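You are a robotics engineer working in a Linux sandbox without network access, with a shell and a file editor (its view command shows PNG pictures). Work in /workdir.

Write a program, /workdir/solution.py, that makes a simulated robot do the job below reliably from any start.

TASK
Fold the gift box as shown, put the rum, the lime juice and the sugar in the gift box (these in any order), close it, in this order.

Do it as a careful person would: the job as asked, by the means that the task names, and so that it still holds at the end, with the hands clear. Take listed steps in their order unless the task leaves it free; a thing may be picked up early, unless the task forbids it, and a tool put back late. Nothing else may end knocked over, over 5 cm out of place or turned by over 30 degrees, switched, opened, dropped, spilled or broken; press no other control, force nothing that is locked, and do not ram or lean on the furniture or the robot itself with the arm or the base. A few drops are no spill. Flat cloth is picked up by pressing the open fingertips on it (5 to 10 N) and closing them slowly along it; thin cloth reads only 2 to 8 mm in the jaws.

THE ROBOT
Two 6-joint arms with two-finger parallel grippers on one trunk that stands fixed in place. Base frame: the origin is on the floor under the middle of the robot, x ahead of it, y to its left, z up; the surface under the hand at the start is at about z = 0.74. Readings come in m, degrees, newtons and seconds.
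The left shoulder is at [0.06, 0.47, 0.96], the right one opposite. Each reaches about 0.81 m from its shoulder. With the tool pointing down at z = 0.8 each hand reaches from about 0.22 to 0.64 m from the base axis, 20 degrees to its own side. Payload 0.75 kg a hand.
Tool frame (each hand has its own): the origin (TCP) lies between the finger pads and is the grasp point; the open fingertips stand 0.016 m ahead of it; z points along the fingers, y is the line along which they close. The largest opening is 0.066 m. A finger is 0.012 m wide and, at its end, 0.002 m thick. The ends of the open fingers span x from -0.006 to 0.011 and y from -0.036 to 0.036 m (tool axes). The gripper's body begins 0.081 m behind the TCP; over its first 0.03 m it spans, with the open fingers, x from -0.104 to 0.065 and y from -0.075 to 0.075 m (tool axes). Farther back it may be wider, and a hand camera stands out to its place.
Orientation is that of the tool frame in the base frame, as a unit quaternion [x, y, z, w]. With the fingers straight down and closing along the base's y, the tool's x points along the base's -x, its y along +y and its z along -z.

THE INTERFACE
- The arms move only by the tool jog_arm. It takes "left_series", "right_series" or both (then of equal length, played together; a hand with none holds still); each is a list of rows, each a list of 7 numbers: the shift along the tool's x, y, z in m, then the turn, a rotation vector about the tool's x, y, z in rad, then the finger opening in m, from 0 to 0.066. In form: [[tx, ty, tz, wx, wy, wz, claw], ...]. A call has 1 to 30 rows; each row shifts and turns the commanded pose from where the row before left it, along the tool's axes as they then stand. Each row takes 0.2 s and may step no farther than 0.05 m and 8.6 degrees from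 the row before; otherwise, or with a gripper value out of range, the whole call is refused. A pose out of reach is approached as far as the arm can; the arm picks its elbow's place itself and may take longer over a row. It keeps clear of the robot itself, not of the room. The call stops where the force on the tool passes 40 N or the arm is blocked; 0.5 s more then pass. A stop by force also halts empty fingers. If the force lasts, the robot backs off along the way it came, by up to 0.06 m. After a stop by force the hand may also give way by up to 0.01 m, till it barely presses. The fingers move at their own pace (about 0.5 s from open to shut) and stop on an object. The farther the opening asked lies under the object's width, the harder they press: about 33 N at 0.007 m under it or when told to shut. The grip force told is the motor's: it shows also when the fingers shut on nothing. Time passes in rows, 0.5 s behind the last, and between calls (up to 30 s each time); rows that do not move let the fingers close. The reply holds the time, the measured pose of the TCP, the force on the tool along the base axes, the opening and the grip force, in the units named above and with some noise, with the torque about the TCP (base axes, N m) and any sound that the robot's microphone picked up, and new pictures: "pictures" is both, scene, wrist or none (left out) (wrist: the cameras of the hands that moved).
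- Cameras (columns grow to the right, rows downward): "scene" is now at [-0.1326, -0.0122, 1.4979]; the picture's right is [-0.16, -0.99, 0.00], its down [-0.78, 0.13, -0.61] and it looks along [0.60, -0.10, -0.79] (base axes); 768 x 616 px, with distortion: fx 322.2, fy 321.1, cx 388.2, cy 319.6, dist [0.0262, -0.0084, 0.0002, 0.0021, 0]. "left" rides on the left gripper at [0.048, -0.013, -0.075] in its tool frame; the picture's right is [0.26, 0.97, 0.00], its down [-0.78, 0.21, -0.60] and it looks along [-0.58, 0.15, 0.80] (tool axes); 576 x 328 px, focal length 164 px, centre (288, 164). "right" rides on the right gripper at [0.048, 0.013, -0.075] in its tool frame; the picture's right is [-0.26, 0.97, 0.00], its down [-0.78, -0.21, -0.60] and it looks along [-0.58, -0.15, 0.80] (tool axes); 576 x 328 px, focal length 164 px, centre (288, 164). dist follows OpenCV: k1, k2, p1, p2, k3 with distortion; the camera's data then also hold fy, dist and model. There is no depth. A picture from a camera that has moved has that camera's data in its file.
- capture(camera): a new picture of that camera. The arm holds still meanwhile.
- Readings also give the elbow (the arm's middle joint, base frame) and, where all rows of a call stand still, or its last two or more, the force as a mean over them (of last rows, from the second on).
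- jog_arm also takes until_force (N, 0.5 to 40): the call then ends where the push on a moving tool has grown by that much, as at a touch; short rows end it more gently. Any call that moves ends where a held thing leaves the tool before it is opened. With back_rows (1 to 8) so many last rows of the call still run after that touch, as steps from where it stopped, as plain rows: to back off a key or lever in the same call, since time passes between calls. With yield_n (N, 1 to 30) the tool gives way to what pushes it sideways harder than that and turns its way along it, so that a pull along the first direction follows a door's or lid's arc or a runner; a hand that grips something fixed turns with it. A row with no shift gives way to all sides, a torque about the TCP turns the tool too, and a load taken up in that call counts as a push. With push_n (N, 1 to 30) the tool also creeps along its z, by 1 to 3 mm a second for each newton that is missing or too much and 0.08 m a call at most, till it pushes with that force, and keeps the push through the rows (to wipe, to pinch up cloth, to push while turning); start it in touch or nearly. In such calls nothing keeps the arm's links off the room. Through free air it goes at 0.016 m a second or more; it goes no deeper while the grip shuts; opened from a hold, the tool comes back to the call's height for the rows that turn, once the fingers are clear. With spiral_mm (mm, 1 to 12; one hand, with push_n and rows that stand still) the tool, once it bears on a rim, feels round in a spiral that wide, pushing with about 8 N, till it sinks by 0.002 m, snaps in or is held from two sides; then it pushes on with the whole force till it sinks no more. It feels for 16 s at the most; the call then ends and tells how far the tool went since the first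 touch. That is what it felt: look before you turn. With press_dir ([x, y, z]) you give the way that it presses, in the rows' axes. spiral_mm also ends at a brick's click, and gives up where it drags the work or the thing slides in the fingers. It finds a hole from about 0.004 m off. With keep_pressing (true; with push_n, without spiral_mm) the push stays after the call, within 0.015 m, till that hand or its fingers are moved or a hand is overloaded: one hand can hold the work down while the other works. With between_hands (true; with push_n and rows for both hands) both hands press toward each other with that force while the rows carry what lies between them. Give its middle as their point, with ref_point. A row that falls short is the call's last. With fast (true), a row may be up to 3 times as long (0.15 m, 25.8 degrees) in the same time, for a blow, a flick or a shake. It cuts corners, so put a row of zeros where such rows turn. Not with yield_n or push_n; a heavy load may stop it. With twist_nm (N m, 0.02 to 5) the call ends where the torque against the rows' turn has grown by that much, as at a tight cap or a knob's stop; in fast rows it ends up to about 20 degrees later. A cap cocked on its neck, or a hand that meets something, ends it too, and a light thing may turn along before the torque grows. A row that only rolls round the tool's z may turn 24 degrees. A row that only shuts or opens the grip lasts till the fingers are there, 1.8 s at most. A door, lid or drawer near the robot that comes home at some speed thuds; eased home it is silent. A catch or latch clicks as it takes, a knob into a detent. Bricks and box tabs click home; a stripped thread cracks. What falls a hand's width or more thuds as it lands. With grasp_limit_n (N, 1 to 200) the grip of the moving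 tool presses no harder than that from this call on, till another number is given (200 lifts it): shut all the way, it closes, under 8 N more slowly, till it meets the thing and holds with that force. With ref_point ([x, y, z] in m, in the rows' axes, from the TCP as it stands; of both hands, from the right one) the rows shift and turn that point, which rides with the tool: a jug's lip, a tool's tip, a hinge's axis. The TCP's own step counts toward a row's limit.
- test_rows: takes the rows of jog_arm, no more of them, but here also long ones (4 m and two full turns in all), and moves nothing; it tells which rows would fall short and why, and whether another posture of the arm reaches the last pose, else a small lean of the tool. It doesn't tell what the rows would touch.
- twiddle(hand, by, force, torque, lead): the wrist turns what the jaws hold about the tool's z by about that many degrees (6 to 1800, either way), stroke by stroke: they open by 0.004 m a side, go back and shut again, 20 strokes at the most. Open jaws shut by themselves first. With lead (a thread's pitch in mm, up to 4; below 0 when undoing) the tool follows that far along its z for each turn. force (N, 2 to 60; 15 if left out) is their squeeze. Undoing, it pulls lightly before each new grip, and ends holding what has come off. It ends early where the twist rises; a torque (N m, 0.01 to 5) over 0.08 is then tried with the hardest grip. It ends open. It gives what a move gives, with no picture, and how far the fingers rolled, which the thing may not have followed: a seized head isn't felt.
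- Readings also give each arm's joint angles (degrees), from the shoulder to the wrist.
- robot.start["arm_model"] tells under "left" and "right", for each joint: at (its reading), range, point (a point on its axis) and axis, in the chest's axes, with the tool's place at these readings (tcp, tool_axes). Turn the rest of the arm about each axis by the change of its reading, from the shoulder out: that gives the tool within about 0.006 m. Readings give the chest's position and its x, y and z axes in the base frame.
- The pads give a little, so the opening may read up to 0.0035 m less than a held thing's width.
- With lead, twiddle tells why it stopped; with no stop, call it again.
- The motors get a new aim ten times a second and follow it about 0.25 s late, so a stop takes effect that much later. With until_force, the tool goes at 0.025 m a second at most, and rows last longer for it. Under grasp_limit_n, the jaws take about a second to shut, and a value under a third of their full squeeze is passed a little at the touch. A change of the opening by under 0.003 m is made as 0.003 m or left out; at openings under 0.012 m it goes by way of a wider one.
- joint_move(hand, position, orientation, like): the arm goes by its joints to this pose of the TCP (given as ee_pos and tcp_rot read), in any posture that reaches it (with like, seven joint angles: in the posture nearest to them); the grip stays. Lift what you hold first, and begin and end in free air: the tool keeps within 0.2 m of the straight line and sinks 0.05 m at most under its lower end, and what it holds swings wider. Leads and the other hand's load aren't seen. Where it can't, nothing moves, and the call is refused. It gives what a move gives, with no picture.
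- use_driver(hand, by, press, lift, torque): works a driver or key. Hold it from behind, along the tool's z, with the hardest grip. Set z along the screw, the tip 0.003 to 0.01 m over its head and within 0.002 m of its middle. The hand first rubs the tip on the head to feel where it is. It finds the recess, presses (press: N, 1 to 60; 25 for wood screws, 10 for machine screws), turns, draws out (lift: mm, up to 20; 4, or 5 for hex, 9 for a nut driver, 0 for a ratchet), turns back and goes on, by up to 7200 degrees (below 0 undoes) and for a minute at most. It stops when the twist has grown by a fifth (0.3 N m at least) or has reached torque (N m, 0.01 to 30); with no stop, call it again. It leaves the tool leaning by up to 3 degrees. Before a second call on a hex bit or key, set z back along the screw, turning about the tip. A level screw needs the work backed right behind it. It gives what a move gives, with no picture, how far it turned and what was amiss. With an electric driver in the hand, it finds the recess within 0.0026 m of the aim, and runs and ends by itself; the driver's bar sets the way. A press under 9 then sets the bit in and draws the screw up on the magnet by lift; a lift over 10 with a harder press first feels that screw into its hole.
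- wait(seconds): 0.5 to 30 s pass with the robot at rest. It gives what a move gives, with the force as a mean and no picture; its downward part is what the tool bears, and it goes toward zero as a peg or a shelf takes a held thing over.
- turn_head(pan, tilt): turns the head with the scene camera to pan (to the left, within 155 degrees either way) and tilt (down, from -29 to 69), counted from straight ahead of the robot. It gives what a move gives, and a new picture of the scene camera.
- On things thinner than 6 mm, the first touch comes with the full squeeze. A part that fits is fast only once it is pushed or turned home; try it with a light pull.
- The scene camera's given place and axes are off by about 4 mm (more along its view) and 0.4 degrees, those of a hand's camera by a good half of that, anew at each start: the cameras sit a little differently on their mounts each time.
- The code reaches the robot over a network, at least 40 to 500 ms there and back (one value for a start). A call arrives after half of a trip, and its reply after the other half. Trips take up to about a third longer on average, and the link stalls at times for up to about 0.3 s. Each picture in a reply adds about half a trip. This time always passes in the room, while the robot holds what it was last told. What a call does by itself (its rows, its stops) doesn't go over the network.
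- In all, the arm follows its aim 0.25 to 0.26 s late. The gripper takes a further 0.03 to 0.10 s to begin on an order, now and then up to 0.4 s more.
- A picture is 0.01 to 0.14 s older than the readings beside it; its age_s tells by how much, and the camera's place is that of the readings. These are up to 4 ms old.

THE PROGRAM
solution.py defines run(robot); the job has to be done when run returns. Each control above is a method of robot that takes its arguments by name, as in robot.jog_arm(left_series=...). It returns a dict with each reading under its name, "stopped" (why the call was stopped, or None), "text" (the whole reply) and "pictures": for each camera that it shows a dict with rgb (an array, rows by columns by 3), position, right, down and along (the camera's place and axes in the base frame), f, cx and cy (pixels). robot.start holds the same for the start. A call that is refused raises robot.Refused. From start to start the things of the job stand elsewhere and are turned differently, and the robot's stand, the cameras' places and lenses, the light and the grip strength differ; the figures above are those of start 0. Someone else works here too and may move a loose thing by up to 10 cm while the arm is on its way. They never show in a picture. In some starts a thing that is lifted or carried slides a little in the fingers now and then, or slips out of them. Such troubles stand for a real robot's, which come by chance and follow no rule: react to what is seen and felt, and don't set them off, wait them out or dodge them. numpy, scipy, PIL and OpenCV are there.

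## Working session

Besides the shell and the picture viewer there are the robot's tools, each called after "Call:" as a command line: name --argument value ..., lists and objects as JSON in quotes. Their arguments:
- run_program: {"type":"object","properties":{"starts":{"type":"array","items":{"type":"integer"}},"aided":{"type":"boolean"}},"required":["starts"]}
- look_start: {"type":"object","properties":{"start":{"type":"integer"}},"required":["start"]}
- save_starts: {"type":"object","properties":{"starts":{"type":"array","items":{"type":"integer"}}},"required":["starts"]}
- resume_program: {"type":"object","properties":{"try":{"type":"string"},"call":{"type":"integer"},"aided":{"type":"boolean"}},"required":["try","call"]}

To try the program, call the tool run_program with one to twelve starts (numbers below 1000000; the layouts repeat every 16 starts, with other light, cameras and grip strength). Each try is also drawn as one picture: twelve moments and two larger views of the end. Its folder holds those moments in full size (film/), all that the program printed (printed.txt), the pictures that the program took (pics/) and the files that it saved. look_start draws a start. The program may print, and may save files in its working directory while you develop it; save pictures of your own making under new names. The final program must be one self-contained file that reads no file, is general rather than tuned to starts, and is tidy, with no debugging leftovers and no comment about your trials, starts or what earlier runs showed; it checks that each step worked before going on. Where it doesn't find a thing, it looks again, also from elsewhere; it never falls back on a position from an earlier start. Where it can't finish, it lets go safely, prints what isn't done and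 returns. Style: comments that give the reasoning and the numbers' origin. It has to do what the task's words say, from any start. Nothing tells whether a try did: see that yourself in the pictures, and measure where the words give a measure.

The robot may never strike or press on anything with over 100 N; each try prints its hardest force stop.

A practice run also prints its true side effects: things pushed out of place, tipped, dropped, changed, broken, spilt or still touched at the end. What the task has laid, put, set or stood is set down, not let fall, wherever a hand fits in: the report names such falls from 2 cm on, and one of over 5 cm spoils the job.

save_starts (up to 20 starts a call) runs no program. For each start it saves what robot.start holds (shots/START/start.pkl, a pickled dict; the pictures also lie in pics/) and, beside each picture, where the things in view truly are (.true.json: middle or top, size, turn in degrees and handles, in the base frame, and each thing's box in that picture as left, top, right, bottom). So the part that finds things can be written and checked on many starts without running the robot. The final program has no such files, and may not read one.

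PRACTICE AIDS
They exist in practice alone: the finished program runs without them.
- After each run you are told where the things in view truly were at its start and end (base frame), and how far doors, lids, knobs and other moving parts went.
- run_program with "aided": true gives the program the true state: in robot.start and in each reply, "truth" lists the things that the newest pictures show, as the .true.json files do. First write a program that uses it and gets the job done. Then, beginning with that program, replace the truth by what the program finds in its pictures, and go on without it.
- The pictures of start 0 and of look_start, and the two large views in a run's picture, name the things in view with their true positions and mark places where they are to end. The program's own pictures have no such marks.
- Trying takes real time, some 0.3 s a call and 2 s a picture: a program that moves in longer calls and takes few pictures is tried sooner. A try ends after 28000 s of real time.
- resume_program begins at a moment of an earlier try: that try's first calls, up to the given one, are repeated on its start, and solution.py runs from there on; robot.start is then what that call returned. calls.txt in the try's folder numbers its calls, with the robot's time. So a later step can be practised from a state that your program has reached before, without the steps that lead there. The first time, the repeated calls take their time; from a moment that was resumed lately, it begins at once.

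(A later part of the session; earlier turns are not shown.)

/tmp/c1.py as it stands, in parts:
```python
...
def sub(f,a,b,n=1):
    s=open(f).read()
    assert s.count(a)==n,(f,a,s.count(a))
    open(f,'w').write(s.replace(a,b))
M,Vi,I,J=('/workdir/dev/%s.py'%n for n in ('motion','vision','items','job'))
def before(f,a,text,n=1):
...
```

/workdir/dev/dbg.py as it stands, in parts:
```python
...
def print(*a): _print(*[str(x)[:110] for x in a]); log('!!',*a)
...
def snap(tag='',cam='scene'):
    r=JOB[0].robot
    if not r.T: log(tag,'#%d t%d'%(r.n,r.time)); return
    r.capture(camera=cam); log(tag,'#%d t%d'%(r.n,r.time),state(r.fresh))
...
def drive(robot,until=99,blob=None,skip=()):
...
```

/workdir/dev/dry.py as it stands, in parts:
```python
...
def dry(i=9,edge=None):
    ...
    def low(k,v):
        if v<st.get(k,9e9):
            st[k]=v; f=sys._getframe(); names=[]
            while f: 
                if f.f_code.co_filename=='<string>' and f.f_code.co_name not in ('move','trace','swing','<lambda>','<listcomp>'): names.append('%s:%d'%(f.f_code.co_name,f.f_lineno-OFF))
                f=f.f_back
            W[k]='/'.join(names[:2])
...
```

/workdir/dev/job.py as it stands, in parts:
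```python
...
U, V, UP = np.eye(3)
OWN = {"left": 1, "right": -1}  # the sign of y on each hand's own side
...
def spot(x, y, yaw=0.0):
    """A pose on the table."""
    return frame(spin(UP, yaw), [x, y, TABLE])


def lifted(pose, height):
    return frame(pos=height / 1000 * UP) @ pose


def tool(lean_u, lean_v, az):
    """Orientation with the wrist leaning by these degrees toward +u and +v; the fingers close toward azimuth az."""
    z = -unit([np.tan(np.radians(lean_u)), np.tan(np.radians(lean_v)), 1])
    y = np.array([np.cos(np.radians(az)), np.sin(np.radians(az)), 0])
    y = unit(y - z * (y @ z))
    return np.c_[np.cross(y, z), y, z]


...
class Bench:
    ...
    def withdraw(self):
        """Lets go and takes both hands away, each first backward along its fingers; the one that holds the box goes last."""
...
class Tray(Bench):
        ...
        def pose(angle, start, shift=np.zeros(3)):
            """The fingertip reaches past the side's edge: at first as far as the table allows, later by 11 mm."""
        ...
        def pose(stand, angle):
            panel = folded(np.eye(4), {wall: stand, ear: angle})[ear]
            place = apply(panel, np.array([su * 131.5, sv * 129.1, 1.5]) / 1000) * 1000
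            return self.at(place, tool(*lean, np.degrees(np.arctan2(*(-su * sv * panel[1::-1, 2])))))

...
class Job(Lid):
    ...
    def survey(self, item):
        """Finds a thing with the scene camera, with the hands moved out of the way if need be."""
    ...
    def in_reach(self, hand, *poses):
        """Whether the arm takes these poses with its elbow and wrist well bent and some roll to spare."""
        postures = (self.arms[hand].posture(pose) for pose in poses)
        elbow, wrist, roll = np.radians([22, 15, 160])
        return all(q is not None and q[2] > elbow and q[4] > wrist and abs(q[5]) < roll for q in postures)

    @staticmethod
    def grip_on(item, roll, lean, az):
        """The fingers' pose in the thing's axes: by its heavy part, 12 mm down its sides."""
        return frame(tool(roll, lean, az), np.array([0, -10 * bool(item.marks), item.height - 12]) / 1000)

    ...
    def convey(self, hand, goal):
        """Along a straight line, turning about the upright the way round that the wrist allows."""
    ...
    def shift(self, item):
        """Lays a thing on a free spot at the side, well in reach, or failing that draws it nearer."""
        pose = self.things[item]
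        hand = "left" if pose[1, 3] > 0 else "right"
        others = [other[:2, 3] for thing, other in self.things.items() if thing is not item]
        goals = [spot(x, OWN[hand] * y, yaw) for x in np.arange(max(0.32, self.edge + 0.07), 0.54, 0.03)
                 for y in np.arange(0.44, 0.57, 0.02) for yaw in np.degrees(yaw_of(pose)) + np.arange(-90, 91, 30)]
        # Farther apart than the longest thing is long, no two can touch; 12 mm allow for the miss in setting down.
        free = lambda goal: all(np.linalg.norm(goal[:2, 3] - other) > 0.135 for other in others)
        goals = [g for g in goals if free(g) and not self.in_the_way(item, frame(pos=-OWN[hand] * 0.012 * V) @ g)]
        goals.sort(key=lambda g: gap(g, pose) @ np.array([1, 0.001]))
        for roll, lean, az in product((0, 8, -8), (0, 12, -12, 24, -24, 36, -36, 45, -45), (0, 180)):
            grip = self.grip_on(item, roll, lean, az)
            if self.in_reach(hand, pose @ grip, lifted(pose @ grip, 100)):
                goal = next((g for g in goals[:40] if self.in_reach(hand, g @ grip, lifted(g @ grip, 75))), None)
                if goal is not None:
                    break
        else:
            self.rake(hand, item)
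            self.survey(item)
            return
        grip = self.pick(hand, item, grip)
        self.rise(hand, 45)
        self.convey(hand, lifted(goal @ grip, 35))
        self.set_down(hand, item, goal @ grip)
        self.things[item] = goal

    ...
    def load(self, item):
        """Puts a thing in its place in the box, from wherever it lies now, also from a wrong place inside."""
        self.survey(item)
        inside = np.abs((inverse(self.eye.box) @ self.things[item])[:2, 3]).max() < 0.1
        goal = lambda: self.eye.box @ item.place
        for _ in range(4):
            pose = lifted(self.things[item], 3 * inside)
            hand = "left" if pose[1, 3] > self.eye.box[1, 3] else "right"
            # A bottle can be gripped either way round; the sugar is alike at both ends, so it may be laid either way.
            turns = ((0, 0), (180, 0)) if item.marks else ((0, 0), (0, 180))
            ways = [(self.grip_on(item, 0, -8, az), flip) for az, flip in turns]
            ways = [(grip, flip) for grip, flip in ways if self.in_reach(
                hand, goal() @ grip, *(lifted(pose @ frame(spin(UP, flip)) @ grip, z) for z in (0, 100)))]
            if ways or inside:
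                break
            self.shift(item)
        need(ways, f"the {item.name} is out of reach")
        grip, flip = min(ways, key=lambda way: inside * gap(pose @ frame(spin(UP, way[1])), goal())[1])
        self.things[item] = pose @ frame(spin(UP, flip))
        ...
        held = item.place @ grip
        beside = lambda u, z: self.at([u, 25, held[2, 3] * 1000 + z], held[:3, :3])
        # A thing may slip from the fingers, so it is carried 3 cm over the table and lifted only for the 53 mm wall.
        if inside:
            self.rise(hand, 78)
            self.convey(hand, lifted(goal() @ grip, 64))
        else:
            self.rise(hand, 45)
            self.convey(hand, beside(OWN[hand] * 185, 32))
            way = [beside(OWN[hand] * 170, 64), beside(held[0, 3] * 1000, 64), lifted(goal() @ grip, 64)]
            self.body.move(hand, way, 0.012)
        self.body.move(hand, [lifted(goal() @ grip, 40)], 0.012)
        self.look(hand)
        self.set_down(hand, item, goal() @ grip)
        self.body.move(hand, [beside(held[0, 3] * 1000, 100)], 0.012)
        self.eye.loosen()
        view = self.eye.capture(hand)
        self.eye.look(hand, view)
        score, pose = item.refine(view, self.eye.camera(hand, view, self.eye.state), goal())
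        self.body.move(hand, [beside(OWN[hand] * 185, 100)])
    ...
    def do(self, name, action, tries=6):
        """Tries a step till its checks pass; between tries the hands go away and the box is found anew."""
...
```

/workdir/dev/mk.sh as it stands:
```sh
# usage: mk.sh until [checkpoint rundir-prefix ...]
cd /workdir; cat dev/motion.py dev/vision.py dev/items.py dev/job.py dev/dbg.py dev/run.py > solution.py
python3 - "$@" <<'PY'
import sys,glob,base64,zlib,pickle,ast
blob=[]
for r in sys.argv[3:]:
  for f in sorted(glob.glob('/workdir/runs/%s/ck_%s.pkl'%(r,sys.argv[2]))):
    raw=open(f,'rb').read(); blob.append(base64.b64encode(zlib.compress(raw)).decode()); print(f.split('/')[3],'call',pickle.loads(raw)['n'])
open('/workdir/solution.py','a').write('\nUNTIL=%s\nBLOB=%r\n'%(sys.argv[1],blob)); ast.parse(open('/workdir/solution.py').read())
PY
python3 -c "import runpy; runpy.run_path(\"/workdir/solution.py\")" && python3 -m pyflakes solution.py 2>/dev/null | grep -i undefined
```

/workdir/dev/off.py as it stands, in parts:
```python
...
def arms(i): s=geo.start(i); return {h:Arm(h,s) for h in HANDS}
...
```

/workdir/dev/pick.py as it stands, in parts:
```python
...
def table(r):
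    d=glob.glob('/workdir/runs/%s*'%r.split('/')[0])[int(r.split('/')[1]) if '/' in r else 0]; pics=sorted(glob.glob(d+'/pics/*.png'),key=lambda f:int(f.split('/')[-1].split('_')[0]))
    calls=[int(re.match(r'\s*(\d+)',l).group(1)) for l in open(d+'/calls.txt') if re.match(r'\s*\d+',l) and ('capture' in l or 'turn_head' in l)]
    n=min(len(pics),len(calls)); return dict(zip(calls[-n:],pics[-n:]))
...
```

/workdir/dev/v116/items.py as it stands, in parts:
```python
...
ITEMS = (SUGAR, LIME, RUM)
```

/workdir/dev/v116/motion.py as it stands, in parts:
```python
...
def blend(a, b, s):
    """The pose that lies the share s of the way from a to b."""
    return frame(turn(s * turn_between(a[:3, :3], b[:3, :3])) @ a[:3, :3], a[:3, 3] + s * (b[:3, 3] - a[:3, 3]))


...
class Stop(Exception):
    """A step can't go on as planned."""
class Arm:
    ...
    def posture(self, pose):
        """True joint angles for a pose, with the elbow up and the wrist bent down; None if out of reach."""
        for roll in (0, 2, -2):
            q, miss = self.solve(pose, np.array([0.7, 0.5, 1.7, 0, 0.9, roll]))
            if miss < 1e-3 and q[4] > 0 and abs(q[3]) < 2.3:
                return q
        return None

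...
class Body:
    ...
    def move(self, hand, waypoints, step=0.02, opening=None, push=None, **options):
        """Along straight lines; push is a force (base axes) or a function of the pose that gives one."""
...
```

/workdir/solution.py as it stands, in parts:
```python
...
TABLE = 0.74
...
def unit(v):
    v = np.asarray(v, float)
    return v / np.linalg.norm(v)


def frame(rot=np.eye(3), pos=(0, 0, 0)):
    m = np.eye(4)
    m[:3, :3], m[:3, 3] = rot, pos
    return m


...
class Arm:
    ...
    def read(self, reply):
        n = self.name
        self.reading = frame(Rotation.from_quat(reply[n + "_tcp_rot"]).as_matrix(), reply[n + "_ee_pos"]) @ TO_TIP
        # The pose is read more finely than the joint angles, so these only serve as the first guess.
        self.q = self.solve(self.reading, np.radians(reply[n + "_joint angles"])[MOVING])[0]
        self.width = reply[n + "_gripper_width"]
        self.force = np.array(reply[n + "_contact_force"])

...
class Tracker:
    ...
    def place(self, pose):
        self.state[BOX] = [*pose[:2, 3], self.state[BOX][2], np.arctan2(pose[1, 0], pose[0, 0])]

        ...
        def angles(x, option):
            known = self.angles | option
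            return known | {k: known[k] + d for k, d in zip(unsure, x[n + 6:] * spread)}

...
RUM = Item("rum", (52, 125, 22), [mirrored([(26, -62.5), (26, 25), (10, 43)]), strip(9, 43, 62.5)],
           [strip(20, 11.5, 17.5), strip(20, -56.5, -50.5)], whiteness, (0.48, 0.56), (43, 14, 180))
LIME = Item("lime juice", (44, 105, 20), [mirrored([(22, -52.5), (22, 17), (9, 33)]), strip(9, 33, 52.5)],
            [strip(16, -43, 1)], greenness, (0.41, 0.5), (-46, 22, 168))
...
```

```bash
cd /workdir; md5sum solution.py dev/final_v116.py; grep -n "def rake\|def sight\|def shift\|def pick" dev/job.py; cat > /tmp/far2.py <<'EOF'
import sys; sys.argv=['x']
exec(open('/workdir/dev/dry.py').read().split("if __name__")[0])
import time
for it,s,r,az,yaw in ((LIME,-1,0.68,25,240),(LIME,-1,0.68,25,270),(LIME,-1,0.72,0,240),(LIME,-1,0.72,25,270),(LIME,-1,0.74,12,270),(LIME,-1,0.74,12,300),(LIME,-1,0.76,0,90),(LIME,-1,0.735,12,55),(RUM,1,0.68,25,270),(RUM,1,0.72,0,240)):
        j=dry(7); j.eye.place(spot(0.365,-0.02,90)); j.eye.angles.update({'back wall':47,'lid':38})
        j.things={it:spot(0.06+r*np.cos(np.radians(az)),s*(0.47-r*np.sin(np.radians(az))),yaw)}
        n=[0]; rk=j.rake
        def rake(hand,item):
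            p0=j.things[item][:3,3].copy(); rk(hand,item); n[0]+=1
            sh=j.arms[hand].points[0]*[1,1,0]; d=p0*[1,1,0]-sh
            j.things[item]=frame(j.things[item][:3,:3],sh+unit(d)*0.53+TABLE*UP)
        j.rake=rake; t=time.time()
        j.dry('%s %.2f %d %d'%(it.name[:4],r,az,yaw),lambda:j.load(it)); print('    rakes',n[0],'shifts',len(j.shifts),'%.1fs'%(time.time()-t),flush=True)
EOF
timeout 300 python3 /tmp/far2.py
```

```text
2fcbfb000f68b54cba46405ccd40cb49  solution.py
2fcbfb000f68b54cba46405ccd40cb49  dev/final_v116.py
859:    def sight(self, hand, item):
875:    def pick(self, hand, item, grip, opening=66):
940:    def rake(self, hand, item):
972:    def shift(self, item):
lime 0.68 25 240           hands 335 table -4[low:-806/visit:-800] plate 29 -card -594 straight 41 J5 22 limit 0[low:-806/visit:-798] lid -37[low:-806/visit:-794] 
    rakes 0 shifts 1 1.4s
lime 0.68 25 270           hands 519 table 53 plate 213 -card -620 straight 28 J5 56 limit 1[low:-806/visit:-798] lid 0[low:-806/visit:-794] the right hand can't reach [ 0.7 -0.2  0.8]
    rakes 0 shifts 0 0.6s
lime 0.72 0 240            hands 335 table -4[low:-806/visit:-800] plate 29 -card -697 straight 47 J5 21 limit 3[low:-806/visit:-798] lid 105 
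    rakes 0 shifts 1 1.4s
lime 0.72 25 270           hands 510 table 0[low:-806/visit:-800] plate 199 -card -617 straight 45 J5 34 limit 2[low:-806/visit:-798] lid -9[low:-806/visit:-794] the right hand can't reach [ 0.7 -0.2  0.8]
    rakes 0 shifts 0 0.7s
lime 0.74 12 270           hands 627 table 0[low:-806/visit:-800] plate 200 -card -689 straight 41 J5 27 limit 0[low:-806/visit:-798] lid 117 the right hand can't reach [ 0.8 -0.3  0.8]
    rakes 0 shifts 0 0.8s
lime 0.74 12 300           hands 335 table -4[low:-806/visit:-800] plate 29 -card -701 straight 42 J5 13 limit 1[low:-806/visit:-798] lid 46 
    rakes 0 shifts 1 1.9s
lime 0.76 0 90             hands 686 table 75 plate 200 -card -677 straight 41 J5 18 limit 4[low:-806/visit:-798] lid 208 the right hand can't reach [ 0.8 -0.5  0.8]
    rakes 0 shifts 0 1.3s
lime 0.73 12 55            hands 335 table 43 plate 29 -card -683 straight 48 J5 19 limit 5[low:-806/visit:-798] lid 8[low:-806/visit:-794] 
    rakes 1 shifts 1 1.9s
rum 0.68 25 270            hands 519 table 55 plate 213 -card -619 straight 28 J5 56 limit 2[low:-806/visit:-798] lid 36 the left hand can't reach [0.7 0.2 0.8]
    rakes 0 shifts 0 0.5s
rum 0.72 0 240             hands 300 table -2[low:-806/visit:-800] plate 41 -card -696 straight 48 J5 21 limit 3[low:-806/visit:-798] lid 58 
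    rakes 0 shifts 1 1.4s
```

```bash
cd /workdir; cat > /tmp/e6.py <<'EOF'
exec(open('/tmp/c1.py').read())
sub(J,'''        """Whether the arm takes these poses with its elbow and wrist well bent and some roll to spare."""
        postures = (self.arms[hand].posture(pose) for pose in poses)
        elbow, wrist, roll = np.radians([22, 15, 160])
        return all(q is not None and q[2] > elbow and q[4] > wrist and abs(q[5]) < roll for q in postures)
''','''        """Whether the arm takes these poses with its elbow and wrist well bent, and shoulder and roll off their stops."""
        postures = (self.arms[hand].posture(pose) for pose in poses)
        shoulder, elbow, wrist, roll = np.radians([66, 22, 15, 160])
        return all(q is not None and q[1] < shoulder and q[2] > elbow and q[4] > wrist and abs(q[5]) < roll
                   for q in postures)
''')
sub(J,'''        for roll, lean, az in product((0, 8, -8), (0, 12, -12, 24, -24, 36, -36, 45, -45), (0, 180)):
            grip = self.grip_on(item, roll, lean, az)
            if self.in_reach(hand, pose @ grip, lifted(pose @ grip, 100)):
                goal = next((g for g in goals[:40] if self.in_reach(hand, g @ grip, lifted(g @ grip, 75))), None)
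''','''        # Leaning farther than this, the gripper's body could meet the table.
        for roll, lean, az in product((0, 8, -8), (0, 12, -12, 24, -24, 36, -36), (0, 180)):
            grip = self.grip_on(item, roll, lean, az)
            if self.in_reach(hand, pose @ grip, lifted(pose @ grip, 100)):
                way = lambda g: (lifted(blend(pose, g, s) @ grip, z) for s, z in ((1, 0), (1, 75), (0.25, 35), (0.5, 35)))
                goal = next((g for g in goals[:40] if self.in_reach(hand, *way(g))), None)
''')
EOF
python3 /tmp/e6.py
sed -i "s/if f.f_code.co_filename=='<string>' and f.f_code.co_name not in ('move'/if f.f_code.co_filename=='<string>' and f.f_code.co_name not in ('low','visit','lead','move'/" dev/dry.py
cat > /tmp/grips.py <<'EOF'
import sys; src=sys.argv[1]; sys.argv=['x']
exec(open('/workdir/dev/dry.py').read().split("if __name__")[0].replace("/workdir/dev/%s.py",src+"/%s.py"))
for i in range(16):
    j=dry(i); out=[]; pk=j.pick
    def pick(hand,item,grip,opening=66):
        z=grip[:3,2]; out.append('%s:%d/%d'%(item.name[0],round(np.degrees(np.arctan2(-z[0],-z[2]))),round(np.degrees(np.arctan2(-z[1],-z[2]))))); return pk(hand,item,grip,opening)
    j.pick=pick
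    if hasattr(j,'rake'): j.rake=lambda h,it:(_ for _ in ()).throw(Stop('RAKE'))
    j.dry('clear',j.clear_table,True); j.eye.place(spot(0.365,-0.02,90)); j.eye.angles.update({'back wall':47,'lid':38}); lid=[]
    for it in ITEMS: lid.append(round(j.dry(it.name,lambda:j.load(it),True).get('lid',0)))
    print(i,' '.join(x for x in out),lid,flush=True)
EOF
(timeout 250 python3 /tmp/grips.py /workdir/dev/v116 > /tmp/g_old.txt &  timeout 250 python3 /tmp/grips.py /workdir/dev > /tmp/g_new.txt; wait); cat /tmp/g_old.txt; echo; diff /tmp/g_old.txt /tmp/g_new.txt; timeout 200 python3 /tmp/far2.py; nproc
```

```text
0 l:0/0 r:0/0 s:0/-8 l:0/-8 r:0/-8 [39, 119, 117]
1 s:0/0 l:0/0 r:0/0 s:0/-8 l:0/-8 r:0/-8 [39, 59, 117]
2 s:0/0 l:0/0 r:0/0 s:0/-8 l:0/-8 r:0/-8 [39, 100, 93]
3 s:0/0 l:0/0 s:0/-8 l:0/-8 r:0/-8 [39, 61, 114]
4 s:0/0 l:0/0 s:0/-8 l:0/-8 r:0/24 r:0/-8 [39, 99, 73]
5 s:0/0 l:0/0 r:0/0 s:0/-8 l:0/-8 r:0/-8 [39, 55, 72]
6 s:0/0 l:0/0 r:0/0 s:0/-8 l:0/-8 r:0/-8 [39, 103, 89]
7 s:0/0 r:0/0 s:0/-8 l:0/36 l:0/-8 r:0/-8 [39, 63, 117]
8 s:0/0 l:0/0 s:0/-8 l:0/-8 r:0/-8 [39, 106, 117]
9 s:0/0 s:0/-8 l:0/-8 r:0/12 r:0/-8 [39, 34, 67]
10 s:0/0 l:0/0 s:0/-8 l:0/-8 r:0/-8 [39, 68, 62]
11 s:0/0 s:0/-8 l:0/-8 r:0/-8 [39, 93, 72]
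12 s:0/0 l:0/0 r:0/0 s:0/-8 l:0/-8 r:0/-8 [39, 104, 108]
13 s:0/0 l:0/0 r:0/0 s:0/-8 l:0/-8 r:0/-8 [39, 58, 117]
14 s:0/0 l:0/0 r:0/0 s:0/-8 l:0/-8 r:0/-8 [39, 60, 117]
15 l:0/0 r:0/0 s:0/-8 l:0/-8 r:0/-8 [39, 64, 97]

8c8
< 7 s:0/0 r:0/0 s:0/-8 l:0/36 l:0/-8 r:0/-8 [39, 63, 117]
---
> 7 s:0/0 r:0/0 s:0/-8 l:-8/24 l:0/-8 r:0/-8 [39, 63, 117]
lime 0.68 25 240           hands 335 table 62 plate 29 -card -589 straight 67 J5 23 limit 17[rake:965/shift:993] lid 1[rake:969/shift:993] 
    rakes 1 shifts 1 1.5s
lime 0.68 25 270           hands 335 table 21 plate 29 -card -597 straight 55 J5 22 limit 9[pick:887/shift:996] lid -0[pick:887/shift:996] 
    rakes 0 shifts 1 1.1s
lime 0.72 0 240            hands 335 table 56 plate 29 -card -673 straight 59 J5 23 limit 12[rake:965/shift:993] lid 90 
    rakes 1 shifts 1 1.6s
lime 0.72 25 270           hands 335 table 56 plate 29 -card -614 straight 59 J5 23 limit 12[rake:965/shift:993] lid 12 
    rakes 1 shifts 1 1.6s
lime 0.74 12 270           hands 335 table 52 plate 79 -card -674 straight 53 J5 23 limit 9[rake:965/shift:993] lid 68 
    rakes 1 shifts 1 1.6s
lime 0.74 12 300           hands 335 table 52 plate 29 -card -675 straight 53 J5 23 limit 9[rake:965/shift:993] lid 10 
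    rakes 1 shifts 1 1.7s
lime 0.76 0 90             hands 686 table 75 plate 200 -card -677 straight 41 J5 18 limit 4[rake:961/shift:993] lid 208 the right hand can't reach [ 0.8 -0.5  0.8]
    rakes 0 shifts 0 1.1s
lime 0.73 12 55            hands 335 table 43 plate 29 -card -683 straight 48 J5 19 limit 5[rake:965/shift:993] lid 8[convey:904/load:1056] 
    rakes 1 shifts 1 1.6s
rum 0.68 25 270            hands 300 table 23 plate 41 -card -596 straight 55 J5 24 limit 10[pick:887/shift:996] lid 35 
    rakes 0 shifts 1 1.1s
rum 0.72 0 240             hands 300 table 60 plate 41 -card -665 straight 62 J5 23 limit 14[rake:965/shift:993] lid 48 
    rakes 1 shifts 1 1.8s
2
```

```bash
cd /workdir; cat > /tmp/e7.py <<'EOF'
exec(open('/tmp/c1.py').read())
sub(J,'''    def grip_on(item, roll, lean, az):''','''    def grip_on(item, lean, az):''')
sub(J,'''        return frame(tool(roll, lean, az), np.array([0, -10''','''        return frame(tool(0, lean, az), np.array([0, -10''')
sub(J,'''        for roll, lean, az in product((0, 8, -8), (0, 12, -12, 24, -24, 36, -36), (0, 180)):
            grip = self.grip_on(item, roll, lean, az)''','''        for lean, az in product((0, 12, -12, 24, -24, 36, -36), (0, 180)):
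            grip = self.grip_on(item, lean, az)''')
sub(J,'self.grip_on(item, 0, -8, az)','self.grip_on(item, -8, az)')
sub(J,'''            self.convey(hand, beside(OWN[hand] * 185, 32))
            way = [beside(OWN[hand] * 170, 64), beside(held[0, 3] * 1000, 64), lifted(goal() @ grip, 64)]
            self.body.move(hand, way, 0.012)
''','''            self.convey(hand, beside(OWN[hand] * 230, 32))
            way = [beside(OWN[hand] * 185, 32), beside(OWN[hand] * 170, 64), beside(held[0, 3] * 1000, 64)]
            self.body.move(hand, [*way, lifted(goal() @ grip, 64)], 0.012)
''')
EOF
python3 /tmp/e7.py; cat > /tmp/q7.py <<'EOF'
import sys; sys.argv=['x']
exec(open('/workdir/dev/dry.py').read().split("if __name__")[0])
j=dry(7); pose=j.things[LIME]; a=j.arms['right']
for lean in (24,36,-24,-36):
  for az in (0,180):
    g=j.grip_on(LIME,lean,az); print(lean,az,[None if q is None else np.degrees(q[[1,2,4,5]]) for q in (a.posture(pose@g),a.posture(lifted(pose@g,100)))])
EOF
python3 /tmp/q7.py; (timeout 250 python3 /tmp/grips.py /workdir/dev > /tmp/g_new.txt & timeout 200 python3 /tmp/far2.py | cut -c1-200; wait); cat /tmp/g_new.txt
```

```text
24 0 [None, None]
24 180 [None, None]
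36 0 [array([66.5, 43.6, 53. , 72. ]), array([57.3, 42.1, 61.7, 64.9])]
36 180 [array([  66.5,   43.6,   53. , -107.9]), array([  57.4,   42.1,   61.7, -115.1])]
-24 0 [None, None]
-24 180 [None, None]
-36 0 [None, None]
-36 180 [None, None]
lime 0.68 25 240           hands 335 table 62 plate 29 -card -589 straight 67 J5 23 limit 17[rake:965/shift:993] lid 1[rake:969/shift:993] 
    rakes 1 shifts 1 1.1s
lime 0.68 25 270           hands 335 table 21 plate 29 -card -597 straight 55 J5 22 limit 9[pick:887/shift:996] lid -0[pick:887/shift:996] 
    rakes 0 shifts 1 1.1s
lime 0.72 0 240            hands 335 table 56 plate 29 -card -673 straight 59 J5 23 limit 12[rake:965/shift:993] lid 113 
    rakes 1 shifts 1 1.1s
lime 0.72 25 270           hands 335 table 56 plate 29 -card -614 straight 59 J5 23 limit 12[rake:965/shift:993] lid 16 
    rakes 1 shifts 1 1.0s
lime 0.74 12 270           hands 335 table 52 plate 79 -card -674 straight 53 J5 23 limit 9[rake:965/shift:993] lid 74 
    rakes 1 shifts 1 1.0s
lime 0.74 12 300           hands 335 table 52 plate 29 -card -675 straight 53 J5 23 limit 9[rake:965/shift:993] lid 34 
    rakes 1 shifts 1 1.3s
lime 0.76 0 90             hands 686 table 75 plate 200 -card -677 straight 41 J5 18 limit 4[rake:961/shift:993] lid 208 the right hand can't reach [ 0.8 -0.5  0.8]
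    rakes 0 shifts 0 0.6s
lime 0.73 12 55            hands 335 table 43 plate 29 -card -683 straight 48 J5 19 limit 5[rake:965/shift:993] lid 31 
    rakes 1 shifts 1 1.1s
rum 0.68 25 270            hands 300 table 23 plate 41 -card -596 straight 55 J5 24 limit 10[pick:887/shift:996] lid 35 
    rakes 0 shifts 1 1.1s
rum 0.72 0 240             hands 300 table 60 plate 41 -card -665 straight 62 J5 23 limit 14[rake:965/shift:993] lid 73 
    rakes 1 shifts 1 1.2s
0 l:0/0 r:0/0 s:0/-8 l:0/-8 r:0/-8 [39, 119, 117]
1 s:0/0 l:0/0 r:0/0 s:0/-8 l:0/-8 r:0/-8 [39, 81, 117]
2 s:0/0 l:0/0 r:0/0 s:0/-8 l:0/-8 r:0/-8 [39, 119, 113]
3 s:0/0 l:0/0 s:0/-8 l:0/-8 r:0/-8 [39, 83, 117]
4 s:0/0 l:0/0 s:0/-8 l:0/-8 r:0/24 r:0/-8 [39, 119, 95]
5 s:0/0 l:0/0 r:0/0 s:0/-8 l:0/-8 r:0/-8 [39, 79, 72]
6 s:0/0 l:0/0 r:0/0 s:0/-8 l:0/-8 r:0/-8 [39, 119, 110]
lime juice                 hands 490 table 202 plate 104 -card -277 straight 114 J5 51 limit 53 lid 126 RAKE
7 s:0/0 r:0/0 s:0/-8 r:0/-8 [39, 126, 117]
8 s:0/0 l:0/0 s:0/-8 l:0/-8 r:0/-8 [39, 119, 117]
9 s:0/0 s:0/-8 l:0/-8 r:0/12 r:0/-8 [39, 58, 88]
10 s:0/0 l:0/0 s:0/-8 l:0/-8 r:0/-8 [39, 88, 86]
11 s:0/0 s:0/-8 l:0/-8 r:0/-8 [39, 116, 72]
12 s:0/0 l:0/0 r:0/0 s:0/-8 l:0/-8 r:0/-8 [39, 119, 117]
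13 s:0/0 l:0/0 r:0/0 s:0/-8 l:0/-8 r:0/-8 [39, 76, 117]
14 s:0/0 l:0/0 r:0/0 s:0/-8 l:0/-8 r:0/-8 [39, 83, 117]
15 l:0/0 r:0/0 s:0/-8 l:0/-8 r:0/-8 [39, 85, 117]
```

```bash
cd /workdir; sed -i 's/np.radians(\[66, 22, 15, 160\])/np.radians([67, 22, 15, 160])/' dev/job.py; sh dev/mk.sh 1; cat >> solution.py <<'EOF'
def run(robot):
    job=drive(robot,1)
    for it in ITEMS: job.survey(it)
    far=max(ITEMS,key=lambda it:np.hypot(job.things[it][0,3]-0.06,abs(job.things[it][1,3])-0.47))
    hand='left' if job.things[far][1,3]>0 else 'right'
    def act():
        job.survey(far); job.rake(hand,far); job.survey(far); snap('   surveyed')
    job.do('rake',act,3)
    job.do('shift',lambda:(job.survey(far),job.shift(far)),3); snap('   shifted')
    job.withdraw()
EOF
```

```text
(no output)
```

Call:
run_program --starts '[311,4,9]' --aided true

```text
start 311: the program ran to its end; ended at 183 s after 90 calls; force stops 0; side effects: none; picture: runs/117_start311/film.png
truly, at the start (base frame, m): gift box middle [0.445, 0.128, 0.741], turned 160.0 degrees; rum middle [0.425, 0.418, 0.751], turned 18.0 degrees; gift box inside top [0.445, 0.126, 0.743], turned 160.0 degrees; lime juice middle [0.71, -0.382, 0.75], turned 52.0 degrees; sugar middle [0.423, -0.338, 0.751], turned 54.0 degrees; gift box lid flap middle [0.324, -0.206, 0.741], turned to 0.0 degrees (shut 90.0, open 0.0); gift box lid middle [0.363, -0.099, 0.741], turned to 0.0 degrees (shut 90.0, open 0.0); gift box left lid wing middle [0.463, -0.139, 0.741], turned to 0.0 degrees (shut 90.0, open 0.0); gift box right side middle [0.334, 0.168, 0.741], turned to 0.0 degrees (shut 90.0, open 0.0); gift box right back ear middle [0.292, 0.053, 0.741], turned to 0.0 degrees (shut 90.0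, open 0.0); gift box right lid wing middle [0.26, -0.066, 0.741], turned to 0.0 degrees (shut 90.0, open 0.0); gift box right front ear middle [0.376, 0.283, 0.741], turned to -0.0 degrees (shut 90.0, open 0.0); gift box back wall middle [0.403, 0.012, 0.741], turned to -0.0 degrees (shut 90.0, open 0.0); gift box left back ear middle [0.514, -0.027, 0.741], turned to 0.0 degrees (shut 90.0, open 0.0); gift box front wall middle [0.487, 0.244, 0.741], turned to -0.0 degrees (shut 90.0, open 0.0); gift box wall top middle [0.497, 0.272, 0.741], turned to -0.0 degrees (shut 90.0, open 0.0)
truly, at the end (base frame, m): gift box middle [0.445, 0.128, 0.741], turned 160.0 degrees; rum middle [0.425, 0.418, 0.751], turned 18.0 degrees; gift box inside top [0.445, 0.126, 0.743], turned 160.0 degrees; lime juice middle [0.535, -0.481, 0.75], turned 51.0 degrees; sugar middle [0.423, -0.338, 0.751], turned 54.0 degrees; gift box right front ear middle [0.376, 0.283, 0.741], turned to -0.0 degrees (shut 90.0, open 0.0); gift box inner wall middle [0.507, 0.3, 0.741], turned to -0.0 degrees (shut 90.0, open 0.0); gift box wall top middle [0.497, 0.272, 0.741], turned to -0.0 degrees (shut 90.0, open 0.0); gift box lid flap middle [0.324, -0.206, 0.741], turned to 0.0 degrees (shut 90.0, open 0.0); gift box front wall middle [0.487, 0.244, 0.741], turned to -0.0 degrees (shut 90.0, open 0.0); gift box right side middle [0.334, 0.168, 0.741], turned to 0.0 degrees (shut 90.0, open 0.0); gift box left lid wing middle [0.463, -0.139, 0.741], turned to 0.0 degrees (shut 90.0, open 0.0); gift box lid middle [0.363, -0.099, 0.741], turned to 0.0 degrees (shut 90.0, open 0.0); gift box left front ear middle [0.598, 0.203, 0.741], turned to -0.0 degrees (shut 90.0, open 0.0); gift box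 right lid wing middle [0.26, -0.066, 0.741], turned to 0.0 degrees (shut 90.0, open 0.0); gift box right back ear middle [0.292, 0.053, 0.741], turned to 0.0 degrees (shut 90.0, open 0.0)
truly, parts that move: gift box lid flap turns from 90 (shut) to 0 (open) degrees: 0 at the start, 0 to 0 on the way, 0 at the end; gift box lid turns from 90 (shut) to 0 (open) degrees: 0 at the start, 0 to 0 on the way, 0 at the end; gift box left lid wing turns from 90 (shut) to 0 (open) degrees: 0 at the start, 0 to 0 on the way, 0 at the end; gift box right side turns from 90 (shut) to 0 (open) degrees: 0 at the start, 0 to 0 on the way, 0 at the end; gift box right back ear turns from 90 (shut) to 0 (open) degrees: 0 at the start, 0 to 0 on the way, 0 at the end; gift box right lid wing turns from 90 (shut) to 0 (open) degrees: 0 at the start, 0 to 0 on the way, 0 at the end; gift box right front ear turns from 90 (shut) to 0 (open) degrees: -0 at the start, -0 to -0 on the way, -0 at the end; gift box back wall turns from 90 (shut) to 0 (open) degrees: -0 at the start, -0 to -0 on the way, -0 at the end

start 4: the program ran to its end; ended at 162 s after 90 calls; force stops 0; side effects: none; picture: runs/117_start4/film.png
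truly, at the start (base frame, m): gift box middle [0.354, 0.116, 0.741], turned -160.0 degrees; rum middle [0.667, 0.346, 0.751], turned 132.0 degrees; gift box inside top [0.354, 0.115, 0.743], turned -160.0 degrees; lime juice middle [0.549, -0.358, 0.75], turned 116.0 degrees; sugar middle [0.424, -0.319, 0.751], turned -66.0 degrees; gift box front wall middle [0.312, 0.232, 0.741], turned to -0.0 degrees (shut 90.0, open 0.0); gift box wall top middle [0.301, 0.26, 0.741], turned to -0.0 degrees (shut 90.0, open 0.0); gift box right side middle [0.242, 0.076, 0.741], turned to 0.0 degrees (shut 90.0, open 0.0); gift box right front ear middle [0.201, 0.191, 0.741], turned to -0.0 degrees (shut 90.0, open 0.0); gift box inner wall middle [0.291, 0.288, 0.741], turned to 0.0 degrees (shut 90.0, open 0.0); gift box left side middle [0.465, 0.157, 0.741], turned to 0.0 degrees (shut 90.0, open 0.0); gift box left front ear middle [0.423, 0.272, 0.741], turned to -0.0 degrees (shut 90.0, open 0.0); gift box back wall middle [0.396, 0.0, 0.741], turned to -0.0 degrees (shut 90.0, open 0.0); gift box right lid wing middle [0.336, -0.151, 0.741], turned to 0.0 degrees (shut 90.0, open 0.0); gift box right back ear middle [0.284, -0.039, 0.741], turned to 0.0 degrees (shut 90.0, open 0.0); gift box lid flap middle [0.474, -0.217, 0.741], turned to 0.0 degrees (shut 90.0, open 0.0)
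truly, at the end (base frame, m): gift box middle [0.354, 0.116, 0.741], turned -160.0 degrees; rum middle [0.532, 0.459, 0.751], turned 128.0 degrees; gift box inside top [0.354, 0.115, 0.743], turned -160.0 degrees; lime juice middle [0.549, -0.358, 0.75], turned 116.0 degrees; sugar middle [0.424, -0.319, 0.751], turned -66.0 degrees; gift box inner wall middle [0.291, 0.288, 0.741], turned to 0.0 degrees (shut 90.0, open 0.0); gift box wall top middle [0.301, 0.26, 0.741], turned to -0.0 degrees (shut 90.0, open 0.0); gift box left front ear middle [0.423, 0.272, 0.741], turned to -0.0 degrees (shut 90.0, open 0.0); gift box front wall middle [0.312, 0.232, 0.741], turned to -0.0 degrees (shut 90.0, open 0.0); gift box lid flap middle [0.474, -0.217, 0.741], turned to 0.0 degrees (shut 90.0, open 0.0); gift box right lid wing middle [0.336, -0.151, 0.741], turned to 0.0 degrees (shut 90.0, open 0.0); gift box right front ear middle [0.201, 0.191, 0.741], turned to -0.0 degrees (shut 90.0, open 0.0); gift box left side middle [0.465, 0.157, 0.741], turned to 0.0 degrees (shut 90.0, open 0.0); gift box lid middle [0.436, -0.111, 0.741], turned to 0.0 degrees (shut 90.0, open 0.0); gift box right side middle [0.242, 0.076, 0.741], turned to 0.0 degrees (shut 90.0, open 0.0); gift box right back ear middle [0.284, -0.039, 0.741], turned to 0.0 degrees (shut 90.0, open 0.0)
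truly, parts that move: gift box front wall turns from 90 (shut) to 0 (open) degrees: -0 at the start, -0 to -0 on the way, -0 at the end; gift box wall top turns from 90 (shut) to 0 (open) degrees: -0 at the start, -0 to -0 on the way, -0 at the end; gift box right side turns from 90 (shut) to 0 (open) degrees: 0 at the start, 0 to 0 on the way, 0 at the end; gift box right front ear turns from 90 (shut) to 0 (open) degrees: -0 at the start, -0 to -0 on the way, -0 at the end; gift box inner wall turns from 90 (shut) to 0 (open) degrees: 0 at the start, 0 to 0 on the way, 0 at the end; gift box left side turns from 90 (shut) to 0 (open) degrees: 0 at the start, 0 to 0 on the way, 0 at the end; gift box left front ear turns from 90 (shut) to 0 (open) degrees: -0 at the start, -0 to -0 on the way, -0 at the end; gift box back wall turns from 90 (shut) to 0 (open) degrees: -0 at the start, -0 to -0 on the way, -0 at the end

start 9: the program ran to its end; ended at 151 s after 92 calls; force stops 0; side effects: none; picture: runs/117_start9/film.png
truly, at the start (base frame, m): gift box middle [0.406, 0.096, 0.741], turned 180.0 degrees; rum middle [0.667, 0.404, 0.751], turned 123.0 degrees; gift box inside top [0.405, 0.094, 0.743], turned 180.0 degrees; lime juice middle [0.609, -0.444, 0.75], turned 69.0 degrees; sugar middle [0.325, -0.393, 0.751], turned -136.0 degrees; gift box front wall middle [0.406, 0.219, 0.741], turned to -0.0 degrees (shut 90.0, open 0.0); gift box wall top middle [0.407, 0.249, 0.741], turned to -0.0 degrees (shut 90.0, open 0.0); gift box right front ear middle [0.288, 0.219, 0.741], turned to -0.0 degrees (shut 90.0, open 0.0); gift box inner wall middle [0.407, 0.278, 0.741], turned to -0.0 degrees (shut 90.0, open 0.0);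 gift box right side middle [0.287, 0.097, 0.741], turned to 0.0 degrees (shut 90.0, open 0.0); gift box left front ear middle [0.524, 0.217, 0.741], turned to -0.0 degrees (shut 90.0, open 0.0); gift box right lid wing middle [0.296, -0.148, 0.741], turned to 0.0 degrees (shut 90.0, open 0.0); gift box left side middle [0.524, 0.095, 0.741], turned to 0.0 degrees (shut 90.0, open 0.0); gift box lid middle [0.404, -0.145, 0.741], turned to 0.0 degrees (shut 90.0, open 0.0); gift box right back ear middle [0.287, -0.026, 0.741], turned to 0.0 degrees (shut 90.0, open 0.0); gift box back wall middle [0.405, -0.027, 0.741], turned to -0.0 degrees (shut 90.0, open 0.0)
truly, at the end (base frame, m): gift box middle [0.406, 0.096, 0.741], turned 180.0 degrees; rum middle [0.531, 0.433, 0.751], turned 124.0 degrees; gift box inside top [0.405, 0.094, 0.743], turned 180.0 degrees; lime juice middle [0.609, -0.444, 0.75], turned 69.0 degrees; sugar middle [0.325, -0.393, 0.751], turned -136.0 degrees; gift box inner wall middle [0.407, 0.278, 0.741], turned to -0.0 degrees (shut 90.0, open 0.0); gift box lid flap middle [0.403, -0.259, 0.741], turned to 0.0 degrees (shut 90.0, open 0.0); gift box wall top middle [0.407, 0.249, 0.741], turned to -0.0 degrees (shut 90.0, open 0.0); gift box right front ear middle [0.288, 0.219, 0.741], turned to -0.0 degrees (shut 90.0, open 0.0); gift box front wall middle [0.406, 0.219, 0.741], turned to -0.0 degrees (shut 90.0, open 0.0); gift box right lid wing middle [0.296, -0.148, 0.741], turned to 0.0 degrees (shut 90.0, open 0.0); gift box left front ear middle [0.524, 0.217, 0.741], turned to -0.0 degrees (shut 90.0, open 0.0); gift box lid middle [0.404, -0.145, 0.741], turned to 0.0 degrees (shut 90.0, open 0.0); gift box right side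 middle [0.287, 0.097, 0.741], turned to 0.0 degrees (shut 90.0, open 0.0); gift box left lid wing middle [0.511, -0.15, 0.741], turned to 0.0 degrees (shut 90.0, open 0.0); gift box left side middle [0.524, 0.095, 0.741], turned to 0.0 degrees (shut 90.0, open 0.0)
truly, parts that move: gift box front wall turns from 90 (shut) to 0 (open) degrees: -0 at the start, -0 to -0 on the way, -0 at the end; gift box wall top turns from 90 (shut) to 0 (open) degrees: -0 at the start, -0 to -0 on the way, -0 at the end; gift box right front ear turns from 90 (shut) to 0 (open) degrees: -0 at the start, -0 to -0 on the way, -0 at the end; gift box inner wall turns from 90 (shut) to 0 (open) degrees: -0 at the start, -0 to -0 on the way, -0 at the end; gift box right side turns from 90 (shut) to 0 (open) degrees: 0 at the start, 0 to 0 on the way, 0 at the end; gift box left front ear turns from 90 (shut) to 0 (open) degrees: -0 at the start, -0 to -0 on the way, -0 at the end; gift box right lid wing turns from 90 (shut) to 0 (open) degrees: 0 at the start, 0 to 0 on the way, 0 at the end; gift box left side turns from 90 (shut) to 0 (open) degrees: 0 at the start, 0 to 0 on the way, 0 at the end
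```

```bash
cd /workdir; for d in $(ls -d runs/117_*); do echo == $d; sed -n '/item /,$p' $d/log.txt | grep -v "width\|  item sugar" | cut -c1-190 | tail -32; done
```

```text
== runs/117_start311
      item lime juice 0.84 [ 710. -385.] 53.0
      item rum 0.76 [421. 420.] 17.0
      item rum 0.45 [724.  75.] 78.5
      item rum 0.49 [249. 649.] 175.0
      item rum 0.48 [753. -71.] -15.0
      item rum 0.42 [ 512. -625.] 132.0
      item lime juice 0.84 [ 710. -385.] 53.0
      item lime juice 0.82 [ 708. -381.] 54.5
      on top #50 t110 lime(714 -380 750 y51 t0)
         #51 t110 
         [ 708.6 -381.3  769.4] [ 708.2 -383.4  766.4] [ 8.8 52.  69.8 -2.8 21.5  1.1]
      raked #53 t117 lime(570 -401 750 y51 t0)
         #54 t117 
         [ 565.4 -401.3  766.2] [ 566.  -402.4  763.4]
      item lime juice 0.87 [ 567. -404.] 51.5
   surveyed #60 t128 lime(569 -401 750 y51 t0)
      item lime juice 0.87 [ 567. -404.] 51.5
      item lime juice 0.84 [ 563. -401.] 51.5
      item lime juice 0.82 [ 564. -401.] 51.5
   after pick right lime juice #71 t151 lime(568 -401 750 y51 t0)
   after set_down right lime juice #79 t165 lime(535 -481 750 y51 t0)
   shifted #80 t165 
   FAILED #81 t165 
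   FAILED right #82 t165 
== runs/117_start4
      item rum 0.47 [676. -23.] 170.5
      item rum 0.46 [712. -68.] 88.5
      item rum 0.73 [661. 351.] 131.5
      item rum 0.58 [690. 376.] -48.5
      item rum 0.46 [729. 174.] -73.5
      item rum 0.48 [676. -23.] 170.5
      item rum 0.46 [712. -68.] 88.5
      item rum 0.76 [660. 349.] 131.5
      on top #51 t98 rum(659 424 751 y130 t0)
         #52 t98 
         [643.9 352.  744.6] [657.6 352.8 767.5] [12.6 47.2 80.8 -2.8 23.  -2.2]
      raked #54 t104 
         #55 t104 
         [545.1 374.  743.8] [560.9 371.8 765.4]
      item rum 0.74 [653. 429.] 128.5
      item rum 0.45 [729. 174.] -73.5
      item rum 0.46 [691. 165.] 101.5
      item rum 0.48 [676. -23.] 170.5
      item rum 0.46 [711. -69.] 90.0
   surveyed #61 t113 
      item rum 0.74 [653. 429.] 128.5
      item rum 0.45 [729. 174.] -73.5
      item rum 0.46 [691. 165.] 101.5
      item rum 0.48 [676. -23.] 170.5
      item rum 0.46 [711. -69.] 90.0
      item rum 0.84 [652. 427.] 130.0
      item rum 0.79 [653. 427.] 130.0
   after pick left rum #71 t134 rum(658 425 751 y129 t0)
   after set_down left rum #79 t147 rum(532 459 751 y128 t0)
   shifted #80 t147 
   FAILED #81 t147 
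   FAILED left #82 t147 
== runs/117_start9
      item rum 0.46 [647. 278.] 76.5
      item rum 0.45 [740. -83.] -5.0
      item rum 0.41 [747. -26.] 161.5
      item rum 0.75 [670. 410.] 121.5
      item rum 0.46 [683. 300.] -73.5
      item rum 0.47 [647. 278.] 76.5
      item rum 0.45 [740. -82.] -5.0
      item rum 0.76 [663. 415.] 121.5
      on top #50 t91 rum(669 404 751 y123 t0)
         #51 t91 
         [659.4 422.  763.8] [662.  421.9 767.4] [ 5.2 44.4 82.1  1.7 22.8 -2.4]
      raked #53 t95 rum(574 412 751 y124 t0)
         #54 t95 
         [565.5 427.9 763. ] [568.7 429.3 765.4]
      item rum 0.76 [576. 416.] 123.5
      item rum 0.47 [647. 278.] 76.5
      item rum 0.46 [683. 300.] -73.5
      item rum 0.45 [738. -82.] -5.0
      item rum 0.41 [747. -26.] 161.5
   surveyed #60 t103 
      item rum 0.76 [576. 416.] 123.5
      item rum 0.47 [647. 278.] 76.5
      item rum 0.46 [683. 300.] -73.5
      item rum 0.45 [741. -83.] -5.0
      item rum 0.40 [747. -26.] 161.5
      item rum 0.78 [571. 421.] 123.5
      item rum 0.76 [570. 420.] 123.5
   after pick left rum #70 t122 
   after set_down left rum #81 t137 rum(531 433 751 y124 t0)
   shifted #82 t137 
   FAILED #83 t137 
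   FAILED left #84 t137 
```

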